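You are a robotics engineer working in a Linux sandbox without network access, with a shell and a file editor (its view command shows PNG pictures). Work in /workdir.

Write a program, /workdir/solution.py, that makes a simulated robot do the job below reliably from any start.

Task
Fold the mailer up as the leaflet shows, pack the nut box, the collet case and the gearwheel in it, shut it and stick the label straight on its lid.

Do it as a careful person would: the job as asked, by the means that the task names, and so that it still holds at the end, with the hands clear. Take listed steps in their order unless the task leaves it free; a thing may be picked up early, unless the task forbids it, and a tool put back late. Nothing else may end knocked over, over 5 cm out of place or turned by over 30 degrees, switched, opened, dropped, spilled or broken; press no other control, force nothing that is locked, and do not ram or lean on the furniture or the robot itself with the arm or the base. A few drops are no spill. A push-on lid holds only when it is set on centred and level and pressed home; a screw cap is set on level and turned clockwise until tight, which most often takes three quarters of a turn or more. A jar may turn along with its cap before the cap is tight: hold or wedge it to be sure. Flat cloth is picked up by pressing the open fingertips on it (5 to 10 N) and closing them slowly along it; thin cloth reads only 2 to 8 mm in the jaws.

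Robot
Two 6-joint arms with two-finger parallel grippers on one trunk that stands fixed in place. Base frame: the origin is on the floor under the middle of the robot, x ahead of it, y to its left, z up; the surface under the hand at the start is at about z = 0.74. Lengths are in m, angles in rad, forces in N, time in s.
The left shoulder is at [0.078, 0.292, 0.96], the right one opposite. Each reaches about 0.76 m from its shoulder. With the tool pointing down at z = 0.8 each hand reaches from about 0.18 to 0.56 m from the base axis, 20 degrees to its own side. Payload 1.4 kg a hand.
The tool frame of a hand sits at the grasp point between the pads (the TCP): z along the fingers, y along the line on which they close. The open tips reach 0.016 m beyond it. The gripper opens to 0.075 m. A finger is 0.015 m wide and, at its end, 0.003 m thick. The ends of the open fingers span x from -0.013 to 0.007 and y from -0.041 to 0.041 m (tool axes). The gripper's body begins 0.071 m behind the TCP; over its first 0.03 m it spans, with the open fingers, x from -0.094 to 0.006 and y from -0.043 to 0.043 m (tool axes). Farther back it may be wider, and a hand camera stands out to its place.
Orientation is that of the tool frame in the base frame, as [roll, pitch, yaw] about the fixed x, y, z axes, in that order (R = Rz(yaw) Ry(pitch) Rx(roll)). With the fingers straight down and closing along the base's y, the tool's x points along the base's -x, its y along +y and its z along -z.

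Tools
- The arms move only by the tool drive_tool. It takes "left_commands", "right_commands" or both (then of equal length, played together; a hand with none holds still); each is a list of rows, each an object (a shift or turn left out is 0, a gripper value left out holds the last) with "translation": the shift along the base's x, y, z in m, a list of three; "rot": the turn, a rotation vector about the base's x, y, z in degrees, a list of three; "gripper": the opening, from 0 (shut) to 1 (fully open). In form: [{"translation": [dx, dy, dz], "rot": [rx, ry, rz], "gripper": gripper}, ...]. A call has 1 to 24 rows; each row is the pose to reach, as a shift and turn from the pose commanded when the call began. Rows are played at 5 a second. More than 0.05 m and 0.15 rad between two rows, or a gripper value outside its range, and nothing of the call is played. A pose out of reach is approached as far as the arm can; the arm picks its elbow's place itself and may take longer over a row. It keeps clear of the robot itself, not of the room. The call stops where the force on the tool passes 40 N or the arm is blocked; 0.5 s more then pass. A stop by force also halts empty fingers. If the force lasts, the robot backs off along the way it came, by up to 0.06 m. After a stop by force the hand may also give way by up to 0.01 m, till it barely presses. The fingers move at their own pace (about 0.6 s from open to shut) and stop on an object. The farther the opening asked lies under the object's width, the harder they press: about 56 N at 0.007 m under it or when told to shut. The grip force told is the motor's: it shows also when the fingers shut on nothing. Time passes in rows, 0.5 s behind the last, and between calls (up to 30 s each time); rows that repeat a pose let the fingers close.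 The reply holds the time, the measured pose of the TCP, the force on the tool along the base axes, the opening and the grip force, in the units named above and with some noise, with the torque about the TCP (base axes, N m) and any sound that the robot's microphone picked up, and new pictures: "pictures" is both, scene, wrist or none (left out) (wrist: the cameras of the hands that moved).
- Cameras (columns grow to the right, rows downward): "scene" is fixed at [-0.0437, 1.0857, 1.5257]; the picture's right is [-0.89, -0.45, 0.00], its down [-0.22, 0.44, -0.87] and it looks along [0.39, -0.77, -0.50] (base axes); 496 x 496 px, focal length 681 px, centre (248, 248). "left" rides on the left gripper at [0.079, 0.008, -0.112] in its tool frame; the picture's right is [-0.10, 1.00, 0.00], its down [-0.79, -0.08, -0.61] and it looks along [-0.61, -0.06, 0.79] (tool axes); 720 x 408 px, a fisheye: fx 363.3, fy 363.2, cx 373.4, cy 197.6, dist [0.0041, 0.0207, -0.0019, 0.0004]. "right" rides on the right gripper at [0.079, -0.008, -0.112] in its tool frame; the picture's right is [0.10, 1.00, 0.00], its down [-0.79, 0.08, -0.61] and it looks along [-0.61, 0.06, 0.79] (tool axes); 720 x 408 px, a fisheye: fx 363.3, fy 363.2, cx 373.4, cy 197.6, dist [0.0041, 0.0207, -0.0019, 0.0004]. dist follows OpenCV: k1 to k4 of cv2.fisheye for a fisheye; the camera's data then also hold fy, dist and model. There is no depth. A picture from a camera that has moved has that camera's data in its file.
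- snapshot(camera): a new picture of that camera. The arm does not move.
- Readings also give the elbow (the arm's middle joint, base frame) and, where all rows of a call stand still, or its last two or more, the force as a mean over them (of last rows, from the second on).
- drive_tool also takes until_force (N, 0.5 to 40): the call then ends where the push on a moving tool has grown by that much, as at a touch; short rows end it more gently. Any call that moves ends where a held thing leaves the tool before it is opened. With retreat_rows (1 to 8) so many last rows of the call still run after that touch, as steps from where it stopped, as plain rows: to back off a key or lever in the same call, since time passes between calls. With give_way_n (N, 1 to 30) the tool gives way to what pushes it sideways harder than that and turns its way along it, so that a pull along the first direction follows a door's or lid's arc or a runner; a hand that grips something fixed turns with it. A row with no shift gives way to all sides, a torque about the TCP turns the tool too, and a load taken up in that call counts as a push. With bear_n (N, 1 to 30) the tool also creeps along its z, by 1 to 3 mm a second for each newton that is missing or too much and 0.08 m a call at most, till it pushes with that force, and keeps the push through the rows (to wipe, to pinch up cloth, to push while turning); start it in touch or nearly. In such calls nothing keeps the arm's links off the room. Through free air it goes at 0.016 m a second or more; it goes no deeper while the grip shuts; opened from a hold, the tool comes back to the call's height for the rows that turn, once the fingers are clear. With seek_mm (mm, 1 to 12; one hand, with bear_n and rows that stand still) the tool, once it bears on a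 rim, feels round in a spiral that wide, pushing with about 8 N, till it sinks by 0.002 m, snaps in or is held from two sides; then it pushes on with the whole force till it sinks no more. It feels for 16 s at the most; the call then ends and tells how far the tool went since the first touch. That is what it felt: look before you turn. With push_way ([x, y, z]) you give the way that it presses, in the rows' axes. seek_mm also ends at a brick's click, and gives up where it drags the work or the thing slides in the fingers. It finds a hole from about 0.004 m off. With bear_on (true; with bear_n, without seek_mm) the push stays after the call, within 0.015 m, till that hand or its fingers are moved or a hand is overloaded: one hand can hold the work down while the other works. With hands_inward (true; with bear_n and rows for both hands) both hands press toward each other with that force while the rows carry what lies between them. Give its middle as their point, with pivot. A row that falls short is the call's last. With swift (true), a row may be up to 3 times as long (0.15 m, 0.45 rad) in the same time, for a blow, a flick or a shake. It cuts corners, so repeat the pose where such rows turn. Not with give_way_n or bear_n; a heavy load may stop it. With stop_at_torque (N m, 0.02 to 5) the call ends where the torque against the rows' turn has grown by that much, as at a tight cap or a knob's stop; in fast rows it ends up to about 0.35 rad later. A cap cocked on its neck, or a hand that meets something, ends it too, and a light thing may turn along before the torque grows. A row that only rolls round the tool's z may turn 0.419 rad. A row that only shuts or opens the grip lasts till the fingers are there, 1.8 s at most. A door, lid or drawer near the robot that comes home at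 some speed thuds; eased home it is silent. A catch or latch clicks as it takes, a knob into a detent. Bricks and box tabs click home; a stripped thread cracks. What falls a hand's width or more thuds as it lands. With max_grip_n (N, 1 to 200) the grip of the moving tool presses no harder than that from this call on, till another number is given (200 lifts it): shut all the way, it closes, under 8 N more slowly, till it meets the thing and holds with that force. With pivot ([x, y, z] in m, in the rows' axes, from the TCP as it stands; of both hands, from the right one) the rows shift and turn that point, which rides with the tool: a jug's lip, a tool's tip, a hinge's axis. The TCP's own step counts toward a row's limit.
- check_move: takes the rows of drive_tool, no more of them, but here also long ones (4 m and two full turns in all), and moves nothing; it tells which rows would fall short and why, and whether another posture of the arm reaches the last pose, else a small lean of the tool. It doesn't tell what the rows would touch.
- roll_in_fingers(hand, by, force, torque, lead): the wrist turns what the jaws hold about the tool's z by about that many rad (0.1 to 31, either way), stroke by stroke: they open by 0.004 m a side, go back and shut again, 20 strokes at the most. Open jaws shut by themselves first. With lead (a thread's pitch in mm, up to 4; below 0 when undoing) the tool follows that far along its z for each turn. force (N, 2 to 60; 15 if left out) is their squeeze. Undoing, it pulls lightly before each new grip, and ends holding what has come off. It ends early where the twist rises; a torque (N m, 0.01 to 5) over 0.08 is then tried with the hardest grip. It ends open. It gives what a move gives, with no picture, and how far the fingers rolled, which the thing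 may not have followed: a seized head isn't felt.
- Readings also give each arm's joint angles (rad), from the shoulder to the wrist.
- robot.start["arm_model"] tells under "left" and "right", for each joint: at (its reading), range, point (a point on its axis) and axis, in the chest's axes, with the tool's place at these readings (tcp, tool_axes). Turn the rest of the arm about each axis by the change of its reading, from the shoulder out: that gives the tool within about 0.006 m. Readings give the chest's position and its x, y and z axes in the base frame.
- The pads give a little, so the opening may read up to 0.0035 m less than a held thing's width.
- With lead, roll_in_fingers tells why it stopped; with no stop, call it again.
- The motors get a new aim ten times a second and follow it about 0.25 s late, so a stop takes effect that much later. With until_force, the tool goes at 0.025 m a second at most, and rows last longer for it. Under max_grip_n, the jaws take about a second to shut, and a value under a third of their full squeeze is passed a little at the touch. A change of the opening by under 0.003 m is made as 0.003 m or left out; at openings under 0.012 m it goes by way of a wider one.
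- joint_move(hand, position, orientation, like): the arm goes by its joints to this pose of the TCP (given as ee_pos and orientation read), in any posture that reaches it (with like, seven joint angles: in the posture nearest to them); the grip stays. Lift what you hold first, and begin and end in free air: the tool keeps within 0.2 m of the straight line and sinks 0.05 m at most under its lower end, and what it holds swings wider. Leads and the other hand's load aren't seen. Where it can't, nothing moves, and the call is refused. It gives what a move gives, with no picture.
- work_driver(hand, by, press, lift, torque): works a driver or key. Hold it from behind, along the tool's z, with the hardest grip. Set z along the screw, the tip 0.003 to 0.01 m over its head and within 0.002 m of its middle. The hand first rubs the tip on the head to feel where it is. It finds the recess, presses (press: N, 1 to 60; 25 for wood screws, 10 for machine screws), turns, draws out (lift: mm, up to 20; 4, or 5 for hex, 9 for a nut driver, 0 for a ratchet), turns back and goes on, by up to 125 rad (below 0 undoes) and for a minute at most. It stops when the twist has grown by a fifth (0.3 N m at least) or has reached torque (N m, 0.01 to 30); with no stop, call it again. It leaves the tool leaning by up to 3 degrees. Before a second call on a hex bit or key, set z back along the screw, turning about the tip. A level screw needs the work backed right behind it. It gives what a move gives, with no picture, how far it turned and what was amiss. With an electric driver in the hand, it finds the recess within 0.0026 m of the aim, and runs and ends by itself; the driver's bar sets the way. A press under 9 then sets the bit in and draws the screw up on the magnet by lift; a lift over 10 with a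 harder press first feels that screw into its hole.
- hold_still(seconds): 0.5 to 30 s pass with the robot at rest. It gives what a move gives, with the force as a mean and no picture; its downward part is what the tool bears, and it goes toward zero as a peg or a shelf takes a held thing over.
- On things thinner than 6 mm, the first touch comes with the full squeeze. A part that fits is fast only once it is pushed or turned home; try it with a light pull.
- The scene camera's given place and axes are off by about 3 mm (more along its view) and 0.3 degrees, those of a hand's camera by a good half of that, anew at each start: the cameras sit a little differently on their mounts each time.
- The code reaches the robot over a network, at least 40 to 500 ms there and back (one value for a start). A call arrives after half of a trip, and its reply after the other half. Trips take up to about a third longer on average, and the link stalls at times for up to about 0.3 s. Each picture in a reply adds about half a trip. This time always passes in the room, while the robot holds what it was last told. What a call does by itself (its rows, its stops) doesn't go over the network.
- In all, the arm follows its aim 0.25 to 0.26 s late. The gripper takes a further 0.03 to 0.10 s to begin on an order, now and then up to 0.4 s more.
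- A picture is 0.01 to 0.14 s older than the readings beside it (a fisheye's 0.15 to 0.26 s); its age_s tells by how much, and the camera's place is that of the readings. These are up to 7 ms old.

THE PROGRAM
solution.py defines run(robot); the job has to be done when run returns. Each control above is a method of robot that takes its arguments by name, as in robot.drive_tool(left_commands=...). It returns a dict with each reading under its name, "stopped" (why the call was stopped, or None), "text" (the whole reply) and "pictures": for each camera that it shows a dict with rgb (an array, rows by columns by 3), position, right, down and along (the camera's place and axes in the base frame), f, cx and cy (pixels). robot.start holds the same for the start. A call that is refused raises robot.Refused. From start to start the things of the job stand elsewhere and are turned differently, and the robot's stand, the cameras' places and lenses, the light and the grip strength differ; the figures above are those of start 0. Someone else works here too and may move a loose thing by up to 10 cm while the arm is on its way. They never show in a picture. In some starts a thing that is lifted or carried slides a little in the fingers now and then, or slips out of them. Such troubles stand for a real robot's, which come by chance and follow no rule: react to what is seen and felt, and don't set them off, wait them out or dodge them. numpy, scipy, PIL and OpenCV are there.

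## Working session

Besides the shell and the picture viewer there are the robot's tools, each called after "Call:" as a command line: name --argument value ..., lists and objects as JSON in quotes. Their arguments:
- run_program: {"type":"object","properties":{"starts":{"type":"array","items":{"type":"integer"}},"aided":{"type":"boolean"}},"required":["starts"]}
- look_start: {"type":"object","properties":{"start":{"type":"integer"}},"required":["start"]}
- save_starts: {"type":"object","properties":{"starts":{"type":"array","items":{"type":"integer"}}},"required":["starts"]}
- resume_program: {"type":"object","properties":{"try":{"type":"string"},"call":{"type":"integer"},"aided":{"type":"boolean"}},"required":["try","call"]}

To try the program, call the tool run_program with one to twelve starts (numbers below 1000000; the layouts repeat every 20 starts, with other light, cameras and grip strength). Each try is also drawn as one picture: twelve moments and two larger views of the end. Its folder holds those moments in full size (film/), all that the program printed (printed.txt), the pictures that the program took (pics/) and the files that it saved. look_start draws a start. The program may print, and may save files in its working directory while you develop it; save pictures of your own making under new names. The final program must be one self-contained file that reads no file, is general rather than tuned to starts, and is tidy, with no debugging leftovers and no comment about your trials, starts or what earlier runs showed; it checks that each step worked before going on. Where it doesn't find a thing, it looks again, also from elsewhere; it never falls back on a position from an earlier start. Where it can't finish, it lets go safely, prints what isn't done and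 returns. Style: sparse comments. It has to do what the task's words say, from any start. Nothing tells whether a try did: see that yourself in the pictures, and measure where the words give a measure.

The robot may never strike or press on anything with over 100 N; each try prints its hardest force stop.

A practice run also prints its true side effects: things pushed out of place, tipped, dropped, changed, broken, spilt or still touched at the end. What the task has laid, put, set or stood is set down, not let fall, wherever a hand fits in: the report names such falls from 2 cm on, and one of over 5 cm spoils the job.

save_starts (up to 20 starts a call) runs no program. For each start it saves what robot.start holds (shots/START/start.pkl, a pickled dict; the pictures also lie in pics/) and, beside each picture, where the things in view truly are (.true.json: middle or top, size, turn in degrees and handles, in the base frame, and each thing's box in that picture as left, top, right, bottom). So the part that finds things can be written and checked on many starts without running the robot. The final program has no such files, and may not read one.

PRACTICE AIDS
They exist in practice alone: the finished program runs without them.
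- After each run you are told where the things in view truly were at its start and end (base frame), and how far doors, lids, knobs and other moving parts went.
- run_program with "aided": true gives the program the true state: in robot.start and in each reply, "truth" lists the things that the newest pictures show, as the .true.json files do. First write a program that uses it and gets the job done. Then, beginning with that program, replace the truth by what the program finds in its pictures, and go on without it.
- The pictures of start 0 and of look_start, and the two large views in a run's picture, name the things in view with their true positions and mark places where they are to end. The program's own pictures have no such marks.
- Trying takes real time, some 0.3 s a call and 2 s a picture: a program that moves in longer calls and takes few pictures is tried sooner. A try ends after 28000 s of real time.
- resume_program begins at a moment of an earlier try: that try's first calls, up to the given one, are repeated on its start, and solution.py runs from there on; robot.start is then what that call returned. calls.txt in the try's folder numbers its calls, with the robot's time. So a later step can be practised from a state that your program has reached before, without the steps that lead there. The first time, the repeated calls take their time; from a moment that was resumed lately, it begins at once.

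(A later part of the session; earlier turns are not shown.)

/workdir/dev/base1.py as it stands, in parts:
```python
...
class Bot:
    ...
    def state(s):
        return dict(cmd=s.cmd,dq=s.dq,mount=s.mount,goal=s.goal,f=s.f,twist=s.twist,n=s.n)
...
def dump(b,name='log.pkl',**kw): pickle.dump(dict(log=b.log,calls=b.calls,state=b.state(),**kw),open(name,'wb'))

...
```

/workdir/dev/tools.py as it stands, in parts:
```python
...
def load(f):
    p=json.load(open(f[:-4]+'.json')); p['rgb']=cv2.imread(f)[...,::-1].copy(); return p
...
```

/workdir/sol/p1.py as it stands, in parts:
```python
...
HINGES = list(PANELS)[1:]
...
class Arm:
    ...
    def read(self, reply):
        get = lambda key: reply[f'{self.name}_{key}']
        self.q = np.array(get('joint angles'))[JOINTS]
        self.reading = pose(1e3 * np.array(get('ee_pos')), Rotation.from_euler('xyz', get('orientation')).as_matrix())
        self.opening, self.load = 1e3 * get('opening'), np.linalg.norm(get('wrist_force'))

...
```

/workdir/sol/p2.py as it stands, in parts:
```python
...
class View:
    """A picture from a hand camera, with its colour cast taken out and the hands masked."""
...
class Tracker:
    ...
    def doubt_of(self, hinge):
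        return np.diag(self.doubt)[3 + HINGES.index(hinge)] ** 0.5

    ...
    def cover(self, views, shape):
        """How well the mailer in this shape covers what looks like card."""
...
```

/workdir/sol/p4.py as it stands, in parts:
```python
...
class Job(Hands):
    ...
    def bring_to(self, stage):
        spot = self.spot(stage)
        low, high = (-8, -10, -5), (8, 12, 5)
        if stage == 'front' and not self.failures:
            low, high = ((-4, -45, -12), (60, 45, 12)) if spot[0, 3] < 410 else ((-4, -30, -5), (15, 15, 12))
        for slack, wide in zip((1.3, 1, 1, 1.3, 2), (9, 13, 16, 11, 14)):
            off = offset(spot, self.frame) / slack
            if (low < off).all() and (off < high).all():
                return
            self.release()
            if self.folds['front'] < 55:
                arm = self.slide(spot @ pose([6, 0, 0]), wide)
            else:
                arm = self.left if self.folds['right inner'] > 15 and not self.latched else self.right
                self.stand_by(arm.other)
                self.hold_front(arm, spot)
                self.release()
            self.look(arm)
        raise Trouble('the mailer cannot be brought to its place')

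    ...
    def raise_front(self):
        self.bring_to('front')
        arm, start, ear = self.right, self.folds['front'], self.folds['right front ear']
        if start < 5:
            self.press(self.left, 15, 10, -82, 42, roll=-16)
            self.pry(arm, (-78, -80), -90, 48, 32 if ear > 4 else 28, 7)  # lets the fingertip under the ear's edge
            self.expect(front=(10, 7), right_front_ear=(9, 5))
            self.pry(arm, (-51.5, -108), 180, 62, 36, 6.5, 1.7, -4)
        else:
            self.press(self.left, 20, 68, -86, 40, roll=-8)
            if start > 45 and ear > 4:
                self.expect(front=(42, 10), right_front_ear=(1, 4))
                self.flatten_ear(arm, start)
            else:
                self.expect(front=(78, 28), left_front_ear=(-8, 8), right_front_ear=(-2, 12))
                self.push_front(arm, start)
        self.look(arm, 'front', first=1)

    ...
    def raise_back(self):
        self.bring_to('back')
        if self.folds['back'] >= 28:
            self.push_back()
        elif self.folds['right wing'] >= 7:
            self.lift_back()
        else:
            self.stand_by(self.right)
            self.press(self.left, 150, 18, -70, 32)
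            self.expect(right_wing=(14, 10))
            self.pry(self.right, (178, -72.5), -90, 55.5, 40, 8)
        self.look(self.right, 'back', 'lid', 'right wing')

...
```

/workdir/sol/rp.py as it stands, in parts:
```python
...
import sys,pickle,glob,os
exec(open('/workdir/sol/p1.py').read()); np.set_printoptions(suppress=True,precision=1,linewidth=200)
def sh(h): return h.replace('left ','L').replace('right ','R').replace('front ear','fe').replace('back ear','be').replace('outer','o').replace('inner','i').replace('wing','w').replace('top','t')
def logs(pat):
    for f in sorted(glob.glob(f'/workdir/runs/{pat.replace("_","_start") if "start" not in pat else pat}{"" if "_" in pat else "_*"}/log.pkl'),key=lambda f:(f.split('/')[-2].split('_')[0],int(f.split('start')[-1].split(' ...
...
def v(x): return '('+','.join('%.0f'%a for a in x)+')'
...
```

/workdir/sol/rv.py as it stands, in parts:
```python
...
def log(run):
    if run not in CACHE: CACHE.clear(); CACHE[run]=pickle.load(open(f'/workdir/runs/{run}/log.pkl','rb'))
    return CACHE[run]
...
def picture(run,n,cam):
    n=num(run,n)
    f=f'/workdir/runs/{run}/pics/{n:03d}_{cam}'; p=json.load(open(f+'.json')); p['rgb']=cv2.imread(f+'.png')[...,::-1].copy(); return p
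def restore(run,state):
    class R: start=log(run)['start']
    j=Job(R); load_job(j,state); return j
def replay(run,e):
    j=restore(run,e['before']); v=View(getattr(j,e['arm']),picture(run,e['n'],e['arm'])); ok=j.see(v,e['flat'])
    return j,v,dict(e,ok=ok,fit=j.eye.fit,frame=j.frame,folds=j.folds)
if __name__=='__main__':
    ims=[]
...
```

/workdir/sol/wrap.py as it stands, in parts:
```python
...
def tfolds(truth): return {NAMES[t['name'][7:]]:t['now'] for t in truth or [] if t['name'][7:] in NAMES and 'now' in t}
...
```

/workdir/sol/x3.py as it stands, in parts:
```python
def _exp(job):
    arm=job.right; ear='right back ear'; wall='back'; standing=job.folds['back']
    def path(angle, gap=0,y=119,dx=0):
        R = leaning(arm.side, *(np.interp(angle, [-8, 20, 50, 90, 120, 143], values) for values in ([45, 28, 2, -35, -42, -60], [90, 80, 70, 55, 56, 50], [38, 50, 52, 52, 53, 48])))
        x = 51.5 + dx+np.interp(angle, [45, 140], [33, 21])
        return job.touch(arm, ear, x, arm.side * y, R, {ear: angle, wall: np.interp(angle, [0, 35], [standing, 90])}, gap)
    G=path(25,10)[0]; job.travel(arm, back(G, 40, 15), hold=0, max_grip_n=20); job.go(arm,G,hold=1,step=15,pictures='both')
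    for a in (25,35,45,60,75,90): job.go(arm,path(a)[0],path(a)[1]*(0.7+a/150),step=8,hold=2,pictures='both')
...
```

```bash
cd /workdir/sol; export OMP_NUM_THREADS=1 OPENBLAS_NUM_THREADS=1; python3 rv.py 125_70:460 125_70:463 125_62:714 125_62:717; cat p2.py
```

```text
125_start70 n460r 0.84 (-12,-4,-1) Li 106/12 Rw9 Rt90 Ro90 Ri90 front89 back88 Li12
125_start70 n463l 0.61 (-14,-5,-2) Li 107/12 Li12 Lfe85 Lt3 Lbe85 front89 back88
125_start62 n714l 0.88 (-15,-2,-0) Lw 92/49 Rt90 Ri90 Ro90 front89 Rw9 back89 Lw49 Lt87 Li92
125_start62 n717l 0.81 (-15,-2,-0) Lw 110/49 Rt90 Ri90 Ro90 front89 Rw9 back89 Lw49 Li92 flap73


# ---------------------------------------------------------------- pictures

TABLE_TINT = np.array([-0.43, 0, -0.19])


def small_move(v):
    return pose(v[:3], rotv(v[3:]))


def twist(axis, point):
    return np.r_[np.cross(point, axis), axis]


def twists_of(T):
    """Shifts along and turns about the axes of a frame."""
    return [np.r_[a, 0, 0, 0] for a in T[:3, :3].T] + [twist(a, T[:3, 3]) for a in T[:3, :3].T]


def sample(image, uv):
    uv = uv.astype(np.float32)
    return cv2.remap(image, uv[..., 0], uv[..., 1], cv2.INTER_LINEAR)


def climb(score, start, steps, halvings):
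    """Pattern search for the best score."""
    x, steps = np.array(start, float), np.array(steps, float)
    best = score(x)
    for _ in range(halvings + 1):
        for _ in range(8):
            before = best
            for i in np.flatnonzero(steps):
                for sign in (1, -1):
                    trial = x.copy()
                    trial[i] += sign * steps[i]
                    value = score(trial)
                    if value > best:
                        x, best = trial, value
                        break
            if best == before:
                break
        steps /= 2
    return x, best


class View:
    """A picture from a hand camera, with its colour cast taken out and the hands masked."""

    def __init__(self, arm, picture):
        self.arm, self.q, self.reading, self.opening = arm, arm.q, arm.reading, arm.opening
        self.focal, self.centre = np.array([picture['f'], picture['fy']]), np.array([picture['cx'], picture['cy']])
        self.lens = np.r_[picture['dist'][::-1], 1]
        axes = Rotation.from_matrix(np.transpose([picture['right'], picture['down'], picture['along']])).as_matrix()
        self.mount = inv(arm.reading) @ pose(1e3 * np.array(picture['position']), axes)
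        self.slip = np.zeros(6)
        self.place()
        log = np.log(cv2.GaussianBlur(picture['rgb'].astype(np.float32), (0, 0), 0.8) + 4)
        tint = (log - log[..., 1:2])[::4, ::4]
        table = (np.abs(tint - TABLE_TINT).max(2) < 0.17) & (log[::4, ::4, 1] > 3.9)
        if table.sum() > 300:
            arm.cast = np.median(tint[table], 0) - TABLE_TINT + np.percentile(log[::4, ::4, 1][table], 70)
        log -= np.float32(arm.cast)
        self.light, self.red, self.blue = log.mean(2), log[..., 0] - log[..., 1], log[..., 2] - log[..., 1]
        self.card = np.clip(np.minimum((self.red - self.blue - 0.17) / 0.15, (self.red + 0.13) / 0.12), -1, 1)
        solid = lambda mask, size: cv2.morphologyEx(np.uint8(mask), cv2.MORPH_OPEN, np.ones((size, size))) > 0
        self.free = np.float32(~solid((self.light < -0.55) & (np.abs(self.red) < 0.16) & (np.abs(self.blue) < 0.2), 5))
        for hand, margin in ((arm, 1.5), (arm.other, 6)):
            self.mask_hand(hand, margin)
        red, blue = cv2.blur(self.red, (5, 5)), cv2.blur(self.blue, (5, 5))
        brown = (self.card > -0.5) & ((red < np.interp(self.light, [-1, -0.5], [0, 0.04])) | (blue > -0.8 * red))
        self.clear = self.free * ~solid(brown, 7)
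        card = self.card * self.clear - 0.5 * (self.free - self.clear)
        self.coarse = cv2.resize(card, None, fx=1 / 3, fy=1 / 3, interpolation=cv2.INTER_AREA)

    def place(self):
        self.camera = (self.arm.corrected(self.q, self.reading) @ self.mount
                       @ small_move(self.arm.errors[17:]) @ small_move(self.slip))

    def mask_hand(self, hand, margin):
        corners = np.vstack([np.eye(3), -np.eye(3)]) @ self.camera[:3, :3].T
        for part in hand_parts(hand.opening):
            part = part[:12] if hand is self.arm else part[:14]
            P = (apply(hand.pose(), part[:, :3])[:, None] + (part[:, 3, None, None] + margin) * corners).reshape(-1, 3)
            P = P[apply(inv(self.camera), P)[:, 2] > 10]
            if len(P) > 2:
                cv2.fillConvexPoly(self.free, cv2.convexHull(np.int32(self.project(P))), 0)

    def project(self, P):
        Y = (P - self.camera[:3, 3]) @ self.camera[:3, :3]
        r = np.hypot(Y[..., 0], Y[..., 1]) + 1e-9
        t = np.minimum(np.arctan2(r, Y[..., 2]), 1.6)
        return self.centre + self.focal * Y[..., :2] * (t * np.polyval(self.lens, t * t) / r)[..., None]

    def rays(self, uv):
        xy = (uv - self.centre) / self.focal
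        t = r = np.linalg.norm(xy, axis=-1, keepdims=True) + 1e-9
        for _ in range(5):
            t = r / np.polyval(self.lens, t * t)
        return np.concatenate([np.sin(t) * xy / r, np.cos(t)], -1) @ self.camera[:3, :3].T

    def at_height(self, uv, z):
        rays = self.rays(uv)
        return self.camera[:3, 3] + rays * (z - self.camera[2, 3]) / np.minimum(rays[..., 2:], -1e-3)

    def across(self, P, along, outward):
        """For points on edges: their pixels, the edges' normals there, and how twists shift the edges."""
        uv = self.project(P)
        J = np.stack([self.project(P + 0.01 * e) - uv for e in np.eye(3)], 2) / 0.01
        n = np.einsum('nij,nj->ni', J, along)[:, ::-1] * [1, -1]
        n /= np.linalg.norm(n, axis=1, keepdims=True) + 1e-9
        g = np.einsum('ni,nij->nj', n, J)
        sign = np.where((g * outward).sum(1, keepdims=True) < 0, -1, 1)
        return uv, n * sign, np.c_[g, np.cross(P, g)] * sign

    def profiles(self, image, uv, normals, reach):
        return sample(image, uv[:, None] + np.arange(-reach - 3, reach + 3.1, 0.5)[:, None] * normals[:, None])


def strongest(steps, reach):
    """Where along each profile the step is largest, near ones preferred; also its size and index."""
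    places = np.arange(-reach, reach + 0.1, 0.5)
    k = (steps * (1 - 0.4 * (places / reach) ** 2)).argmax(1)
    size = steps[np.arange(len(k)), k]
    weight = np.maximum(steps - 0.6 * size[:, None], 0) * (np.abs(places - places[k, None]) < 2.1) + 1e-9
    return (weight * places).sum(1) / weight.sum(1), size, k


def falls(profiles):
    return (profiles[:, 2:-10] + profiles[:, 4:-8] - profiles[:, 8:-4] - profiles[:, 10:-2]) / 2


# ---------------------------------------------------------------- following the mailer

def edge_samples():
    found = []
    for index, (*_, outline) in enumerate(PANELS.values()):
        turning = np.sign(cv2.contourArea(outline, True))
        for a, b in zip(outline, np.roll(outline, -1, 0)):
            length = np.linalg.norm(b - a)
            t = (b - a) / length
            for u in np.linspace(3, length - 3, int(length / 5.5)) if length > 11 else ():
                found.append([index, *(a + u * t), CARD / 2, *t, 0, turning * t[1], -turning * t[0], 0])
    found = np.array(found)
    return found[:, 0].astype(int), found[:, 1:4], found[:, 4:7], found[:, 7:]


def panel_map():
    image = np.full((600, 600), -1, np.int16)
    for index, (*_, outline) in enumerate(PANELS.values()):
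        cv2.fillPoly(image, [np.int32((outline[:, ::-1] + 300) * 8)], index, shift=3)
    return image


def carries(hinge, name):
    return name is not None and (name == hinge or carries(hinge, PANELS[name][0]))


EDGE_PANEL, EDGE_POINT, EDGE_ALONG, EDGE_OUT = edge_samples()
PANEL_MAP = panel_map()
CARRIED = np.array([[True] * 3 + [carries(hinge, name) for hinge in HINGES] for name in PANELS])
OUTLINES = [np.vstack([np.linspace([*a, CARD / 2], [*b, CARD / 2], 1 + int(np.linalg.norm(b - a) / 30), False)
                       for a, b in zip(outline, np.roll(outline, -1, 0))]) for *_, outline in PANELS.values()]
SLIP_DOUBT = np.r_[[0.7] * 3, [0.002] * 3]
# The outline of a finger's end as its camera sees it: point, direction and outward side.
FINGER_EDGES = np.array([(x, 0.2, 16, 1, 0, 0, 0, -1, 0) for x in (1, -1, -3, -5)]
                        + [(4, 6.87 - 0.185 * z, z, 0, -0.18, 1, 0, 1, 0) for z in (14, 12, 10, 8)]
                        + [(4, y, 18.3, 0, 1, 0, 0, 0, 1) for y in (1.8, 2.1, 2.4)])


def first_hit(T, origin, rays):
    """Distance to and index of the first panel on each ray."""
    o = np.einsum('kji,kj->ki', T[:, :3, :3], origin - T[:, :3, 3])
    d = rays @ T[:, :3, :3]
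    t = (CARD / 2 - o[:, None, 2]) / (d[..., 2] + 1e-12)
    cell = np.clip(o[:, None, :2] + t[..., None] * d[..., :2] + 300.5, 0, 599).astype(int)
    t[(PANEL_MAP[cell[..., 0], cell[..., 1]] != np.arange(len(T))[:, None]) | (t < 0)] = np.inf
    return t.min(0), t.argmin(0)


class Tracker:
    """A Kalman filter over the mailer's place, its folds and the errors of both arms."""
    SHAPE = 3 + len(HINGES)

    def __init__(self, arms):
        self.doubt = np.diag(np.r_[300, 300, 90, [0.3] * len(HINGES), ARM_DOUBT, ARM_DOUBT] ** 2)
        self.state = np.zeros(len(self.doubt))
        self.slots = dict(zip(arms, np.arange(self.SHAPE, len(self.state)).reshape(2, -1)))
        for arm, slots in self.slots.items():
            arm.errors = self.state[slots[0]:slots[-1] + 1]

    @property
    def frame(self):
        return on_table(*self.state[:3])

    @property
    def folds(self):
        return dict(zip(HINGES, self.state[3:].tolist()))

    def reset(self, index, value, doubt):
        self.state[index] = value
        self.doubt[index] = self.doubt[:, index] = 0
        self.doubt[index, index] = doubt ** 2

    def expect(self, hinge, angle, doubt):
        self.reset(3 + HINGES.index(hinge), angle, doubt)

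    def doubt_of(self, hinge):
        return np.diag(self.doubt)[3 + HINGES.index(hinge)] ** 0.5

    def expect_at(self, frame, mm, degrees):
        for index, (value, doubt) in enumerate(((frame[0, 3], mm), (frame[1, 3], mm), (heading(frame), degrees))):
            self.reset(index, value, doubt)

    def unsettle(self, mm, degrees, folds):
        drift = np.r_[mm, mm, degrees, [folds] * len(HINGES), np.tile(np.r_[[0.001] * 6, [0] * 17], 2)]
        self.doubt += np.diag(drift ** 2)

    @staticmethod
    def panels(shape):
        return np.array(list(unfold(on_table(*shape[:3]), dict(zip(HINGES, shape[3:]))).values()))

    def cover(self, views, shape):
        """How well the mailer in this shape covers what looks like card."""
        P = np.vstack([apply(T, outline) for T, outline in zip(self.panels(shape), OUTLINES)])
        total, ends = 0, np.cumsum([len(outline) for outline in OUTLINES])[:-1]
        for view in views:
            image = np.zeros(view.coarse.shape, np.uint8)
            for polygon in np.split(np.int32((view.project(P) - 1) / 3 * 16), ends):
                cv2.fillPoly(image, [polygon], 1, shift=4)
            total += view.coarse[image > 0].sum()
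        return total

    def search(self, views, wide):
        """A rough shape from the covered area alone."""
        prior, doubt = self.state[:self.SHAPE].copy(), np.sqrt(np.diag(self.doubt))[:self.SHAPE]
        doubt[:3] = np.maximum(doubt[:3], [60, 60, 20] if wide else 0)
        score = lambda shape: self.cover(views, shape) - 6 * np.log1p(((shape - prior) / doubt) ** 2 / 2).sum()
        shape, loose = prior.copy(), 3 + np.flatnonzero(doubt[3:] > 6)
        place = np.r_[np.minimum(doubt[:3], [32, 32, 8]), np.zeros(len(HINGES))]
        for _ in range(2):
            if doubt[0] > 2:
                shape = climb(score, shape, place, 1 + int(math.log2(place[0] / 2)))[0]
            for i in loose:
                trials = np.tile(shape, (25, 1))
                trials[:, i] = np.clip(prior[i] + np.linspace(-3, 3, 25) * doubt[i], -20, 150)
                shape = max([shape, *trials], key=score)
        return shape

    def measure(self, view, reach):
        """Offsets of the seen edges from the expected ones, their weights, and how the state moves them."""
        T, eye = self.panels(self.state[:self.SHAPE]), view.camera[:3, 3]
        R = T[EDGE_PANEL, :3, :3]
        P, along, out = (np.einsum('nij,nj->ni', R, v) for v in (EDGE_POINT, EDGE_ALONG, EDGE_OUT))
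        P += T[EDGE_PANEL, :3, 3]
        distance = np.linalg.norm(P - eye, axis=1)
        sight = (P - eye) / distance[:, None]
        facing, side = (R[:, :, 2] * sight).sum(1), (out * sight).sum(1)
        uv, n, _ = view.across(P, along, out)
        seen = (sample(view.clear, uv[None])[0] > 0.99) & (first_hit(T, eye, sight)[0] > distance - 6)
        rim = P - (np.sign(facing) * np.clip(side / 0.05, -1, 1))[:, None] * R[:, :, 2] * CARD / 2
        behind, which = first_hit(T, eye, view.rays(view.project(rim) + 3 * n))
        outer = np.isinf(behind)
        seen &= outer | (behind > distance + 8) | (np.abs((T[which, :3, 2] * R[:, :, 2]).sum(1)) < 0.8)
        seen &= np.abs((along * sight).sum(1)) < 0.95
        if not seen.any():
            return np.zeros(0), np.zeros(0), np.zeros((0, len(self.state) + 6)), np.zeros(0, bool)
        outer = outer[seen]
        uv, n, rows = view.across(np.where(outer[:, None], rim[seen], P[seen]), along[seen], out[seen])

        card, clear = (view.profiles(image, uv, n, reach) for image in (view.card, view.clear))
        usable = np.minimum(clear[:, :-12], clear[:, 12:]) > 0.99
        offset, size, _ = strongest(falls(card) * usable, reach)
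        light = view.profiles(view.light, uv, n, reach)
        contrast = np.abs(falls(light))
        inner_offset, inner_size, _ = strongest(contrast * usable * (np.minimum(card[:, :-12], card[:, 12:]) > 0), reach)
        offset = np.where(outer, offset, inner_offset)
        weight = np.where(outer, size > 0.8, 0.25 * (inner_size > 0.15))

        shape = [np.r_[1, 0, 0, 0, 0, 0], np.r_[0, 1, 0, 0, 0, 0], twist(UP, T[0, :3, 3]) * math.radians(1)]
        shape += [twist(F[:3, :3] @ PANELS[name][2], apply(F, PANELS[name][1])) * math.radians(1)
                  for name, F in zip(HINGES, T[1:])]
        arm = view.arm
        points, axes, _ = arm.chain(view.q + arm.offsets(view.q))
        joints = np.c_[np.cross(points, axes), axes]
        errors = np.vstack([joints, joints * (view.q - arm.q0)[:, None], twists_of(pose(arm.points[0]))[:5],
                            twists_of(view.camera)])
        J = np.zeros((len(uv), len(self.state) + 6))
        J[:, :self.SHAPE] = rows @ np.transpose(shape) * CARRIED[EDGE_PANEL[seen]]
        J[:, self.slots[arm]] = -rows @ errors.T
        J[:, -6:] = -rows @ errors[-6:].T
        return offset, weight, J, outer & usable[:, usable.shape[1] // 2] & ((weight > 0) | (light[:, -4] > -0.55))

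    def refine(self, views, shape):
        """Fit edges, beginning from a rough shape. Returns the share of the outline that fits and the new doubt."""
        n = len(self.state)
        prior = np.r_[self.state, np.zeros(6 * len(views))]
        known = np.diag(np.r_[np.zeros(n), np.tile(SLIP_DOUBT ** -2, len(views))])
        known[:n, :n] = np.linalg.inv(self.doubt)
        x = np.r_[shape, self.state[self.SHAPE:], np.concatenate([view.slip for view in views])]
        for reach in (14, 10, 7, 5, 4, 3):
            self.adopt(views, x)
            offset, weight, parts, outer = zip(*(self.measure(view, reach) for view in views))
            J = np.vstack([np.c_[part[:, :n], np.kron(np.eye(len(views))[i], part[:, n:])] for i, part in enumerate(parts)])
            offset, weight, outer = map(np.concatenate, (offset, weight, outer))
            step = np.zeros(len(x))
            for _ in range(4):
                w = weight / (1 + ((offset - J @ step) / (0.3 * reach)) ** 2) ** 2 / (0.5 * reach) ** 2
                H = known + J.T @ (J * w[:, None])
                step = np.linalg.solve(H, J.T @ (w * offset) + known @ (prior - x))
            x = x + step
        self.adopt(views, x)
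        good = (weight > 0) & (np.abs(offset - J @ step) < 2)
        return (good & outer).sum() / (outer.sum() + 10), np.linalg.inv(H)[:n, :n]

    def adopt(self, views, x):
        self.state[:] = x[:len(self.state)]
        for view, slip in zip(views, x[len(self.state):].reshape(-1, 6)):
            view.slip = slip
            view.place()

    def observe(self, views):
        """Update the state from pictures; False if the mailer cannot be made out in them."""
        before, doubt, slips = self.state.copy(), self.doubt.copy(), [view.slip for view in views]
        for wide in (False, True):
            shape = self.search(views, wide)
            if wide:
                self.unsettle(60, 20, 4)
            self.fit, fitted = self.refine(views, shape)
            if self.fit > 0.6:
                self.doubt = fitted
                return True
            self.doubt = doubt.copy()
            self.adopt(views, np.concatenate([before, *slips]))
        return False

    def find_flat(self, view):
        """The place of the flat blank in a picture from an arm that is not calibrated yet."""
        v, u = np.nonzero(cv2.erode(view.coarse, np.ones((7, 7))) > 0.5)
        P = view.at_height(3.0 * np.c_[u, v], TABLE)
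        P = P[(np.abs(P[:, 0] - 450) < 300) & (np.abs(P[:, 1]) < 500)]
        if len(P) < 200:
            return None
        score = lambda place: self.cover([view], np.r_[place, [0] * len(HINGES)])
        starts = [np.r_[np.median(P[:, :2], 0) - 50 * rz(yaw)[:2, 0], yaw] for yaw in range(-60, 61, 30)]
        return on_table(*max((climb(score, start, [32, 32, 8], 3) for start in starts), key=lambda found: found[1])[0])

    def observe_flat(self, view):
        found = self.find_flat(view)
        if found is None:
            return False
        if self.doubt[0, 0] > 100 ** 2:
            self.expect_at(found, 99, 30)
        shift = inv(view.camera) @ self.frame @ inv(found) @ view.camera
        view.slip = np.r_[shift[:3, 3], logr(shift[:3, :3])]
        view.place()
        return self.observe([view])

    def check_mount(self, view):
        """The open fingertips show how the camera truly sits on the hand."""
        edges = np.vstack([(FINGER_EDGES + np.eye(9)[1] * view.opening / 2) * np.tile([1, s, 1], 3) for s in (1, -1)])
        slots = self.slots[view.arm][17:]
        mount, known = self.state[slots].copy(), np.linalg.inv(self.doubt[np.ix_(slots, slots)])
        for reach in (9, 6, 4, 3):
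            view.camera = view.mount @ small_move(mount)
            uv, n, rows = view.across(edges[:, :3], edges[:, 3:6], edges[:, 6:])
            light = view.profiles(np.exp(view.light), uv, n, reach)
            offset, size, _ = strongest(-falls(light) * (light[:, :-12] < 0.65), reach)
            J = -rows @ np.transpose(twists_of(view.camera))
            w = (size > 0.12) / (1 + (offset / reach * 2) ** 2) / 0.8 ** 2
            H = known + J.T @ (J * w[:, None])
            mount += np.linalg.solve(H, J.T @ (w * offset) + known @ (self.state[slots] - mount))
        self.state[slots], self.doubt[np.ix_(slots, slots)] = mount, np.linalg.inv(H)
        view.place()


# ---------------------------------------------------------------- loose things

def prism(outline, *heights):
    return np.array([(x, y, z) for x, y in outline for z in heights])


def rectangle(length, width):
    return [(a * length / 2, b * width / 2) for a in (-1, 0, 1) for b in (-1, 0, 1)]


SHAPES = {'nut box': prism(rectangle(56, 36), 0, 17), 'collet case': prism(rectangle(59, 37), 0, 10),
          'gearwheel': prism([(19 * cos(a), 19 * sin(a)) for a in range(0, 360, 20)], 8, 12),
          'label': prism(rectangle(85, 60), 0), 'drooping label': prism(rectangle(85, 60), 0) @ ry(24).T}
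ITEMS = list(SHAPES)[:3]


def colour_of(view, name):
    """How much each pixel looks like this thing, from -1 to 1; print and small parts are closed over."""
    if name == 'nut box':
        like = (view.blue - view.red - 0.65) / 0.3
    elif name == 'collet case':
        like = np.minimum(view.red + 0.15, cv2.dilate(view.red + view.blue, np.ones((11, 11))) - 0.15) / 0.1
    elif name == 'gearwheel':
        like = np.minimum(np.minimum(view.light + 0.1, view.red + 0.2) / 0.1, (0.4 - view.red + view.blue) / 0.06)
    else:
        like = np.minimum((view.light - 0.15) / 0.15, (0.14 - np.maximum(np.abs(view.red), -view.blue)) / 0.05)
    size = int(np.clip(4800 / (view.camera[2, 3] - TABLE), 17, 45) / (3 if name == 'gearwheel' else 1)) | 1
    disc = cv2.getStructuringElement(cv2.MORPH_ELLIPSE, (size, size))
    return cv2.morphologyEx(np.clip(cv2.medianBlur(like, 3), -1, 1), cv2.MORPH_CLOSE, disc)


def fill(view, like, P):
    """The summed likeness within the outline of these points, and the outline's area."""
    hull = cv2.convexHull(np.float32(view.project(P)))[:, 0]
    low, high = np.int32(hull.min(0)) - 1, np.int32(hull.max(0)) + 3
    low, high = np.maximum(low, 0), np.minimum(high, like.shape[::-1])
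    if (high <= low).any():
        return 0, 1
    mask = np.zeros(4 * (high - low)[::-1], np.uint8)
    cv2.fillConvexPoly(mask, np.int32((hull - low + 0.375) * 64), 255, shift=4)
    mask = cv2.resize(mask, tuple(high - low), interpolation=cv2.INTER_AREA)
    return (mask * like[low[1]:high[1], low[0]:high[0]]).sum() / 255, cv2.contourArea(hull)


def find_thing(view, name, height, where):
    """The pose of a thing that lies at this height and at a point that `where` accepts, or None."""
    like, shape = colour_of(view, name) * view.free, SHAPES[name]
    posed = lambda p: pose([p[0], p[1], height], rz(p[2]))
    score = lambda p: fill(view, like, apply(posed(p), shape))[0]
    _, _, stats, centres = cv2.connectedComponentsWithStats(np.uint8(like > 0))
    best, found = 0.6, None
    for area, centre in zip(stats[1:, 4], view.at_height(centres[1:], height + shape[:, 2].mean())):
        if area < 80 or not where(centre) or not 0.4 < area / fill(view, like, apply(posed(centre), shape))[1] < 1.8:
            continue
        starts = [np.r_[centre[:2], yaw] for yaw in (range(-60, 91, 30) if name != 'gearwheel' else [0])]
        place, inside = climb(score, max(starts, key=score), [4, 4, 8 * (name != 'gearwheel')], 4)
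        size = fill(view, like, apply(posed(place), shape))[1]
        spill = fill(view, np.maximum(like, 0), apply(posed(place), 1.5 * shape))[0] - inside
        if (inside - 0.5 * spill) / size > best:
            best, found = (inside - 0.5 * spill) / size, posed(place)
    return found
```

View /workdir/v/a.png

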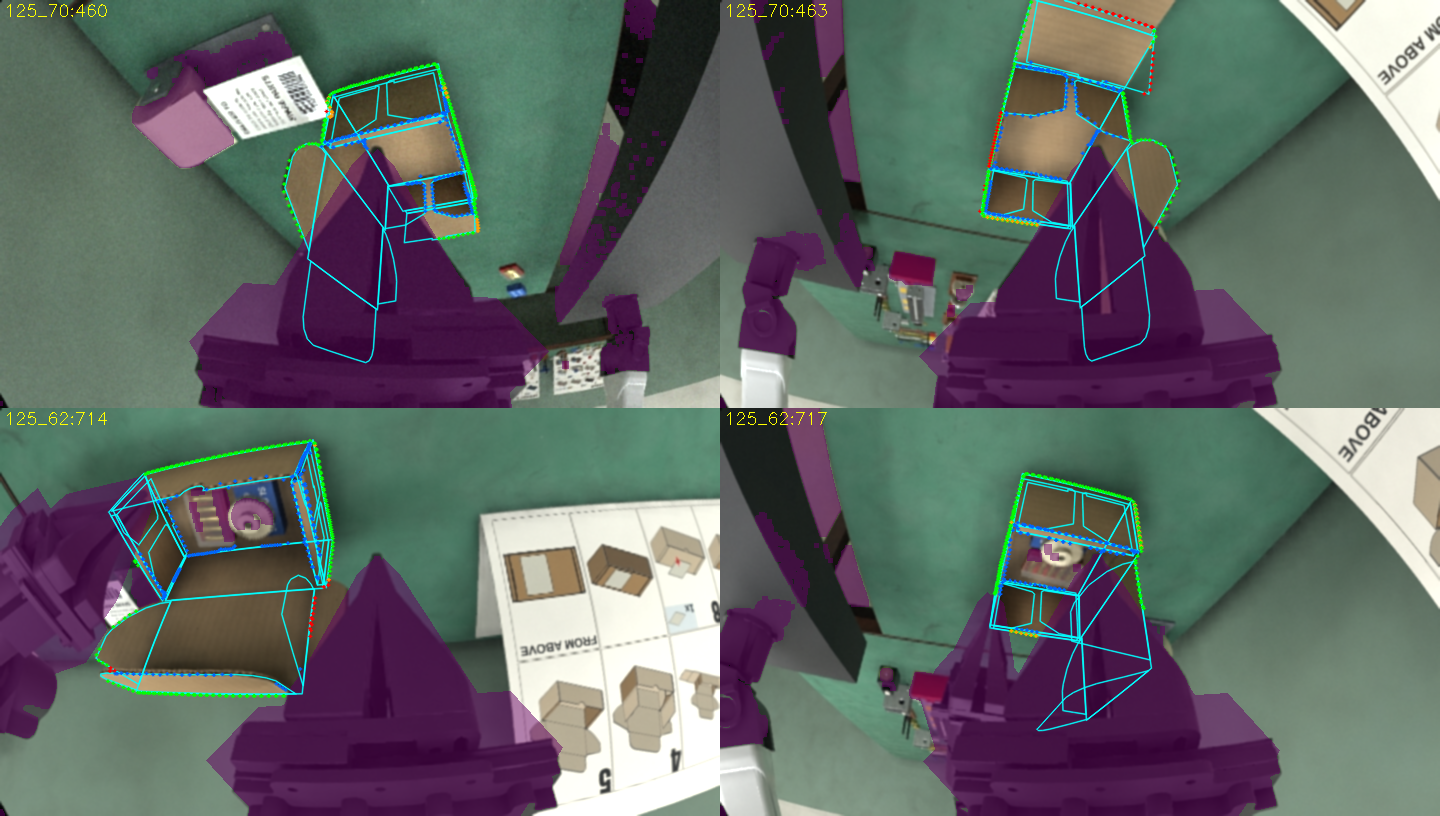

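```bash
cd /workdir/sol; export OMP_NUM_THREADS=1 OPENBLAS_NUM_THREADS=1; nproc; ls /workdir/runs | sed 's/_.*//' | uniq -c | tail -12 | tr '\n' ' '; cat > t60.py <<'E'
import sys; sys.argv=sys.argv[:1]
exec(open('/workdir/sol/rv.py').read().split("if __name__")[0])
for run,n,h in(('125_start62',714,'left wing'),('125_start62',717,'left wing'),('125_start62',719,'left wing'),('125_start62',734,'left wing'),('125_start62',750,'left wing'),('125_start62',802,'lid'),('125_start62',812,'lid'),('125_start70',460,'left inner'),('125_start70',463,'left inner'),('125_start70',484,'left inner')):
    e=[e for e in log(run)['sees'] if e['n']==n][0]; j,v,r=replay(run,e); s=j.eye.state[:j.eye.SHAPE].copy(); i=3+HINGES.index(h); c0=j.eye.cover([v],s); o=[]
    t=time.time()
    for a in range(-10,151,10):
        q=s.copy(); q[i]=a; o.append(j.eye.cover([v],q)-c0)
    print(n,h,'%.0f +-%.1f'%(s[i],j.eye.doubt_of(h)),'%.0f'%c0,rp.v(o),'%.1fms'%((time.time()-t)/17*1e3))
E
python3 t60.py
```

```text
1
      1 114       1 115       1 116       1 117       1 118       1 119       1 120      12 121      12 122       1 123       1 124      12 125 714 left wing 92 +-30.0 4110 (127,132,138,142,149,152,153,130,32,0,0,0,0,0,0,0,0) 0.4ms
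717 left wing 110 +-21.8 1369 (-407,-331,-225,-111,-6,0,0,0,0,0,0,0,0,0,0,0,0) 0.4ms
719 left wing 110 +-21.8 1223 (-105,-96,-76,-35,-4,0,0,0,0,0,0,0,0,0,0,0,0) 0.4ms
734 left wing 115 +-2.4 4205 (51,97,140,174,199,224,230,216,191,182,147,103,36,-29,-114,-144,-144) 0.4ms
750 left wing 116 +-1.9 4163 (56,107,154,195,223,246,256,235,215,195,163,111,61,-18,-109,-150,-150) 0.4ms
802 lid 75 +-1.3 1415 (-402,-298,-185,-123,-45,12,11,1,-2,-6,-19,-19,-19,-19,-24,-36,-62) 0.4ms
812 lid 93 +-1.5 1201 (-320,-211,-119,-60,1,22,5,-45,-71,-52,-4,0,0,-1,-10,-34,-77) 0.4ms
460 left inner 106 +-4.4 1968 (-38,-11,-6,-26,-44,-57,-63,-67,-61,-51,-35,-14,1,-43,-78,-96,-96) 0.4ms
463 left inner 107 +-4.6 2835 (228,230,230,224,206,189,152,60,42,25,6,6,-1,8,29,43,65) 0.4ms
484 left inner 107 +-4.8 6022 (798,833,795,755,687,599,476,360,231,125,42,14,10,-1,-8,1,35) 0.4ms
```

```bash
cd /workdir/sol; export OMP_NUM_THREADS=1 OPENBLAS_NUM_THREADS=1; cat > t61.py <<'E'
import sys; runs=sys.argv[1:]; sys.argv=sys.argv[:1]
exec(open('/workdir/sol/rv.py').read().split("if __name__")[0])
out=[]; A=np.arange(-20,151,10)
for pat in runs:
  for d in sorted(glob.glob(f'/workdir/runs/{pat}_start*')):
    run=d.split('/')[-1]; L=log(run); cur=dict.fromkeys(HINGES,0.); calls=iter(L['calls'])
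    for e in L['sees']:
        for c in calls:
            cur.update(tfolds(c['truth']))
            if c['n']>=e['n']: break
        if e['flat'] or not e['ok']: continue
        j=restore(run,e['before']); j.eye.state[:]=e['state']; v=View(getattr(j,e['arm']),picture(run,e['n'],e['arm'])); s=j.eye.state[:j.eye.SHAPE].copy(); c0=j.eye.cover([v],s); C={}
        for k,h in enumerate(HINGES):
            if h in j.latched: continue
            o=[]
            for a in A:
                q=s.copy(); q[3+k]=a; o.append(j.eye.cover([v],q)-c0)
            C[h]=np.array(o)
        out.append(dict(run=run,n=e['n'],arm=e['arm'],c0=c0,C=C,folds=e['folds'],doubt=dict(zip(HINGES,e['doubt'][3:])),true=dict(cur),fresh=set(e['tf']),fit=e['fit'],where=e['where']))
pickle.dump(out,open('/workdir/sol/curves.pkl','wb')); print(len(out))
E
time python3 t61.py 121 122 125
```

```text
1668
real	3m12.111s
user	3m9.804s
sys	0m0.783s
```

```bash
cd /workdir/sol; export OMP_NUM_THREADS=1 OPENBLAS_NUM_THREADS=1; cat > t62.py <<'E'
import pickle,numpy as np,rp,sys
O=pickle.load(open('curves.pkl','rb')); A=np.arange(-20,151,10); rows=[]
for o in O:
    for h,c in o['C'].items():
        k=c.argmax(); near=A[c>c[k]-0.25*abs(c[k])]; b=np.median(near)
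        rows.append((c[k]/o['c0']**0.5,c[k],o,h,b,o['folds'][h],o['true'][h],near))
rows.sort(key=lambda r:-r[0])
for r in rows[:45]:
    g,G,o,h,b,f,t,near=r; print(f"{o['run'].replace('start','')}:{o['n']}{o['arm'][0]} {rp.sh(h)} g{g:.1f} {G:.0f} est{f:.0f}±{o['doubt'][h]:.0f} best{b:.0f}({near.min()},{near.max()}) true{t:.0f}{'' if h in o['fresh'] else '?'}",'BAD' if abs(b-t)>abs(f-t)+3 else '',end=' | ')
print(); print('gross errors:')
print(' | '.join(f"{o['run'].replace('start','')}:{o['n']}{o['arm'][0]} {rp.sh(h)} g{g:.1f} {f:.0f}±{o['doubt'][h]:.0f}/{t:.0f}" for g,G,o,h,b,f,t,near in sorted(rows,key=lambda r:(r[2]['run'],r[2]['n'])) if abs(f-t)>18 and h in o['fresh'] and o['run'] not in('125_start62','125_start70')))
E
python3 t62.py | fold -w 250
```

```text
125_70:750l Li g21.8 988 est110±7 best-5(-20,10) true7?  | 125_70:665l Li g21.7 971 est110±6 best-5(-20,10) true7?  | 125_70:682l Li g21.5 979 est110±6 best-5(-20,10) true7?  | 125_70:580l Li g21.5 967 est109±6 best-5(-20,10) true8?  | 125_70:488l Li
 g21.5 970 est108±6 best0(-20,20) true8?  | 125_70:597l Li g21.5 982 est109±6 best-5(-20,10) true8?  | 125_70:529l Li g21.4 973 est108±6 best0(-20,20) true8?  | 125_70:733l Li g21.4 958 est110±7 best-5(-20,10) true7?  | 125_70:631l Li g21.3 967 est11
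0±6 best-5(-20,10) true7?  | 125_70:767l Li g21.2 960 est110±7 best-5(-20,10) true7?  | 125_70:716l Li g21.2 953 est110±7 best-5(-20,10) true7?  | 125_70:614l Li g21.2 958 est109±6 best-5(-20,10) true7?  | 125_70:699l Li g21.1 955 est110±6 best-5(-20
,10) true7?  | 125_70:648l Li g21.0 951 est110±6 best-5(-20,10) true7?  | 125_70:563l Li g20.9 948 est109±6 best0(-20,20) true8?  | 125_70:546l Li g20.9 946 est109±6 best0(-20,20) true8?  | 125_70:484l Li g10.6 825 est107±5 best5(-20,30) true8?  | 12
5_70:678l Li g10.4 822 est110±7 best5(-20,30) true7?  | 125_70:525l Li g10.4 809 est108±6 best5(-20,30) true8?  | 125_70:559l Li g10.4 819 est109±6 best5(-20,30) true8?  | 125_70:661l Li g10.4 811 est110±7 best5(-20,30) true7?  | 125_70:627l Li g10.4
 811 est109±6 best5(-20,30) true7?  | 125_70:763l Li g10.4 813 est110±7 best0(-20,20) true7?  | 125_70:695l Li g10.4 811 est110±7 best5(-20,30) true7?  | 125_70:712l Li g10.4 811 est110±7 best5(-20,30) true7?  | 125_70:542l Li g10.4 813 est108±6 best
5(-20,30) true8?  | 125_70:746l Li g10.3 811 est110±7 best5(-20,30) true7?  | 125_70:729l Li g10.3 805 est110±7 best5(-20,30) true7?  | 125_70:593l Li g10.3 809 est109±6 best5(-20,30) true8?  | 125_70:644l Li g10.2 801 est110±6 best5(-20,30) true7?  
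| 125_70:576l Li g10.2 802 est109±6 best5(-20,30) true8?  | 125_70:610l Li g10.1 797 est109±6 best5(-20,30) true7?  | 125_62:1006l lid g8.3 313 est90±2 best45(40,50) true50  | 125_62:823l lid g7.5 291 est91±1 best45(40,50) true42  | 125_62:1000r lid 
g5.9 309 est89±2 best50(50,50) true50  | 125_62:964r lid g5.8 287 est89±2 best45(40,50) true54  | 125_62:849l lid g5.6 299 est91±2 best50(50,50) true51  | 125_62:964r Lw g5.5 275 est116±10 best-15(-20,-10) true-5  | 125_62:1000r Lw g5.3 280 est116±6 
best-15(-20,-10) true-5  | 125_62:993l lid g5.3 240 est88±2 best50(50,50) true50  | 125_70:527l Li g5.2 270 est108±6 best10(-20,40) true8?  | 125_70:697l Li g5.1 263 est110±7 best10(-20,40) true7?  | 125_70:646l Li g5.1 264 est110±6 best10(-20,40) tr
ue7?  | 125_70:561l Li g5.1 263 est109±6 best10(-20,40) true8?  | 125_70:486l Li g5.0 261 est107±6 best10(-20,40) true8?  | 
gross errors:
numpy/_core/fromnumeric.py:3860: RuntimeWarning: Mean of empty slice.
  return _methods._mean(a, axis=axis, dtype=dtype,
numpy/_core/_methods.py:144: RuntimeWarning: invalid value encountered in scalar divide
  ret = ret.dtype.type(ret / rcount)
```

```bash
cd /workdir/sol; export OMP_NUM_THREADS=1 OPENBLAS_NUM_THREADS=1; sed -i "s/c>c\[k\]-0.25/c>=c[k]-0.25/; s/^for r in rows\[:45\]:/for r in [r for r in rows if r[2]['run'] not in('125_start62','125_start70')][:30]:/" t62.py; python3 t62.py | fold -w 250; python3 - <<'E'
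import pickle,numpy as np
O=pickle.load(open('/workdir/sol/curves.pkl','rb'))
print([(o['n'],h[:9],round(c.max()/o['c0']**.5,1)) for o in O if o['run']=='125_start62' and o['n']<830 for h,c in o['C'].items() if c.max()/o['c0']**.5>0.8])
E
```

```text
121_26:110r front g4.0 316 est85±1 best60(60,60) true85 BAD | 122_40:132r front g4.0 304 est85±1 best60(60,60) true84? BAD | 125_66:132r front g3.7 288 est84±1 best60(60,60) true84? BAD | 121_26:131r front g3.7 288 est85±1 best60(60,60) true85? BAD |
 121_26:158r front g3.7 295 est84±1 best60(60,60) true85 BAD | 122_54:132r front g3.7 283 est85±1 best60(60,60) true85? BAD | 122_40:111r front g3.7 288 est85±1 best55(50,60) true84 BAD | 122_40:159r front g3.6 288 est85±1 best60(60,60) true84 BAD | 
122_54:111r front g3.5 273 est85±1 best60(60,60) true85 BAD | 121_31:159r front g3.5 280 est81±1 best60(60,60) true81 BAD | 121_31:132r front g3.4 267 est81±1 best55(50,60) true81? BAD | 125_66:111r front g3.4 271 est85±1 best60(60,60) true84 BAD | 1
21_31:180r front g3.3 305 est81±0 best55(50,60) true81? BAD | 121_31:111r front g3.2 254 est82±1 best55(50,60) true81 BAD | 121_26:180r front g3.1 283 est85±1 best60(60,60) true85? BAD | 122_40:182r front g3.0 278 est85±1 best60(60,60) true84? BAD | 
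125_66:159r front g2.7 216 est84±1 best60(60,60) true84 BAD | 121_22:392l Lbe g2.2 178 est80±28 best5(-20,30) true5?  | 125_66:181r front g2.0 185 est85±1 best60(60,60) true84? BAD | 122_56:252r front g1.9 148 est83±1 best50(40,60) true83 BAD | 122_5
9:182r back g1.7 154 est84±2 best80(80,80) true80  | 122_54:159r front g1.6 131 est85±1 best65(60,70) true85 BAD | 125_76:180r front g1.6 147 est83±1 best40(30,50) true83? BAD | 121_29:180r front g1.5 141 est84±0 best50(40,60) true84? BAD | 122_56:20
4r front g1.5 117 est83±1 best50(50,50) true83 BAD | 125_76:158r front g1.4 109 est83±1 best45(40,50) true83 BAD | 122_56:274r front g1.4 123 est83±1 best45(30,60) true83? BAD | 121_29:159r front g1.3 107 est85±1 best55(50,60) true84 BAD | 125_69:180
r front g1.3 120 est84±1 best50(50,50) true84? BAD | 122_53:200r lid g1.3 111 est1±2 best-10(-10,-10) true-0 BAD | 
gross errors:

[(714, 'left wing', np.float32(2.2)), (734, 'left wing', np.float32(3.6)), (750, 'left wing', np.float32(3.7)), (823, 'lid', np.float32(7.5)), (823, 'right win', np.float32(3.7))]
```

```bash
cd /workdir/sol; export OMP_NUM_THREADS=1 OPENBLAS_NUM_THREADS=1; cat > t63.py <<'E'
# per action: views used in the last look, doubt and error of the hinge in question
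import rp,sys,numpy as np,collections
exec(open('/workdir/sol/p1.py').read())
H={2:['front'],3:['back','lid','right wing'],4:['right back ear'],5:['right front ear'],6:['right outer','right inner'],7:['left back ear'],8:['left front ear'],9:['left outer','left inner'],13:['flap'],14:['left wing'],15:['right wing'],16:['lid'],18:['lid']}
R=collections.defaultdict(list)
for pat in sys.argv[1:]:
  for name,L in rp.logs(pat):
    for i,a in enumerate(L['acts']):
        n1=L['acts'][i+1]['n'] if i+1<len(L['acts']) else 1e9
        S=[e for e in L['sees'] if a['n']<e['n']<=n1]
        if not S or a['trouble'] or a['step'] not in H: continue
        k=len(S)-1
        while k>0 and S[k]['n']-S[k-1]['n']<=4 and S[k]['where'][0]==S[k-1]['where'][0]: k-=1
        for h in H[a['step']]:
            t=[e['tf'][h] for e in S[k:] if h in e['tf']]
            R[a['step'],h].append((len(S)-k,S[-1]['doubt'][3+HINGES.index(h)],S[-1]['folds'][h]-t[-1] if t else np.nan,t[-1] if t else np.nan))
for k,v in sorted(R.items()):
    v=np.array(v); print(k,len(v),'views %.1f'%v[:,0].mean(),'doubt>3.5:',(v[:,1]>3.5).sum(),'max %.0f'%v[:,1].max(),'err',rp.v(np.nanpercentile(v[:,2],[0,10,50,90,100])),'true',rp.v(np.nanpercentile(v[:,3],[0,10,50,90,100])))
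E
python3 t63.py 121 122 125
```

```text
(2, 'front') 72 views 1.0 doubt>3.5: 0 max 2 err (-1,-0,-0,0,1) true (8,10,46,85,87)
(3, 'back') 108 views 1.5 doubt>3.5: 0 max 2 err (-0,0,1,1,3) true (0,0,18,41,42)
(3, 'lid') 108 views 1.5 doubt>3.5: 0 max 2 err (-3,-1,-0,1,3) true (0,0,1,1,5)
(3, 'right wing') 108 views 1.5 doubt>3.5: 0 max 3 err (-3,-2,-1,1,4) true (10,12,14,16,17)
(4, 'right back ear') 40 views 1.0 doubt>3.5: 0 max 2 err (1,1,1,1,1) true (87,87,87,87,87)
(5, 'right front ear') 35 views 1.0 doubt>3.5: 0 max 2 err (-0,-0,-0,1,1) true (78,78,79,80,80)
(6, 'right inner') 226 views 1.5 doubt>3.5: 13 max 4 err (-7,4,6,7,8) true (89,92,92,93,97)
(6, 'right outer') 226 views 1.5 doubt>3.5: 0 max 1 err (nan,nan,nan,nan,nan) true (nan,nan,nan,nan,nan)
(7, 'left back ear') 36 views 1.0 doubt>3.5: 0 max 2 err (-3,1,1,2,2) true (84,84,86,89,91)
(8, 'left front ear') 35 views 1.0 doubt>3.5: 0 max 3 err (-3,-2,-1,0,3) true (80,81,83,85,85)
(9, 'left inner') 187 views 1.5 doubt>3.5: 51 max 7 err (-6,-3,1,5,7) true (89,89,92,92,96)
(9, 'left outer') 187 views 1.5 doubt>3.5: 0 max 1 err (0,0,0,0,0) true (90,90,90,90,90)
(13, 'flap') 34 views 2.0 doubt>3.5: 0 max 1 err (-2,-2,-1,0,0) true (72,72,74,75,75)
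(14, 'left wing') 34 views 1.1 doubt>3.5: 1 max 22 err (-1,-1,1,3,61) true (49,90,93,96,97)
(15, 'right wing') 34 views 1.0 doubt>3.5: 0 max 2 err (1,1,2,3,3) true (86,87,90,92,95)
(16, 'lid') 36 views 1.0 doubt>3.5: 0 max 2 err (-9,-9,-8,-5,55) true (38,91,92,92,92)
(18, 'lid') 33 views 1.0 doubt>3.5: 0 max 3 err (-10,-10,-9,-3,-3) true (92,92,92,92,92)
numpy/lib/_nanfunctions_impl.py:1406: RuntimeWarning: All-NaN slice encountered
  return _nanquantile_unchecked(
```

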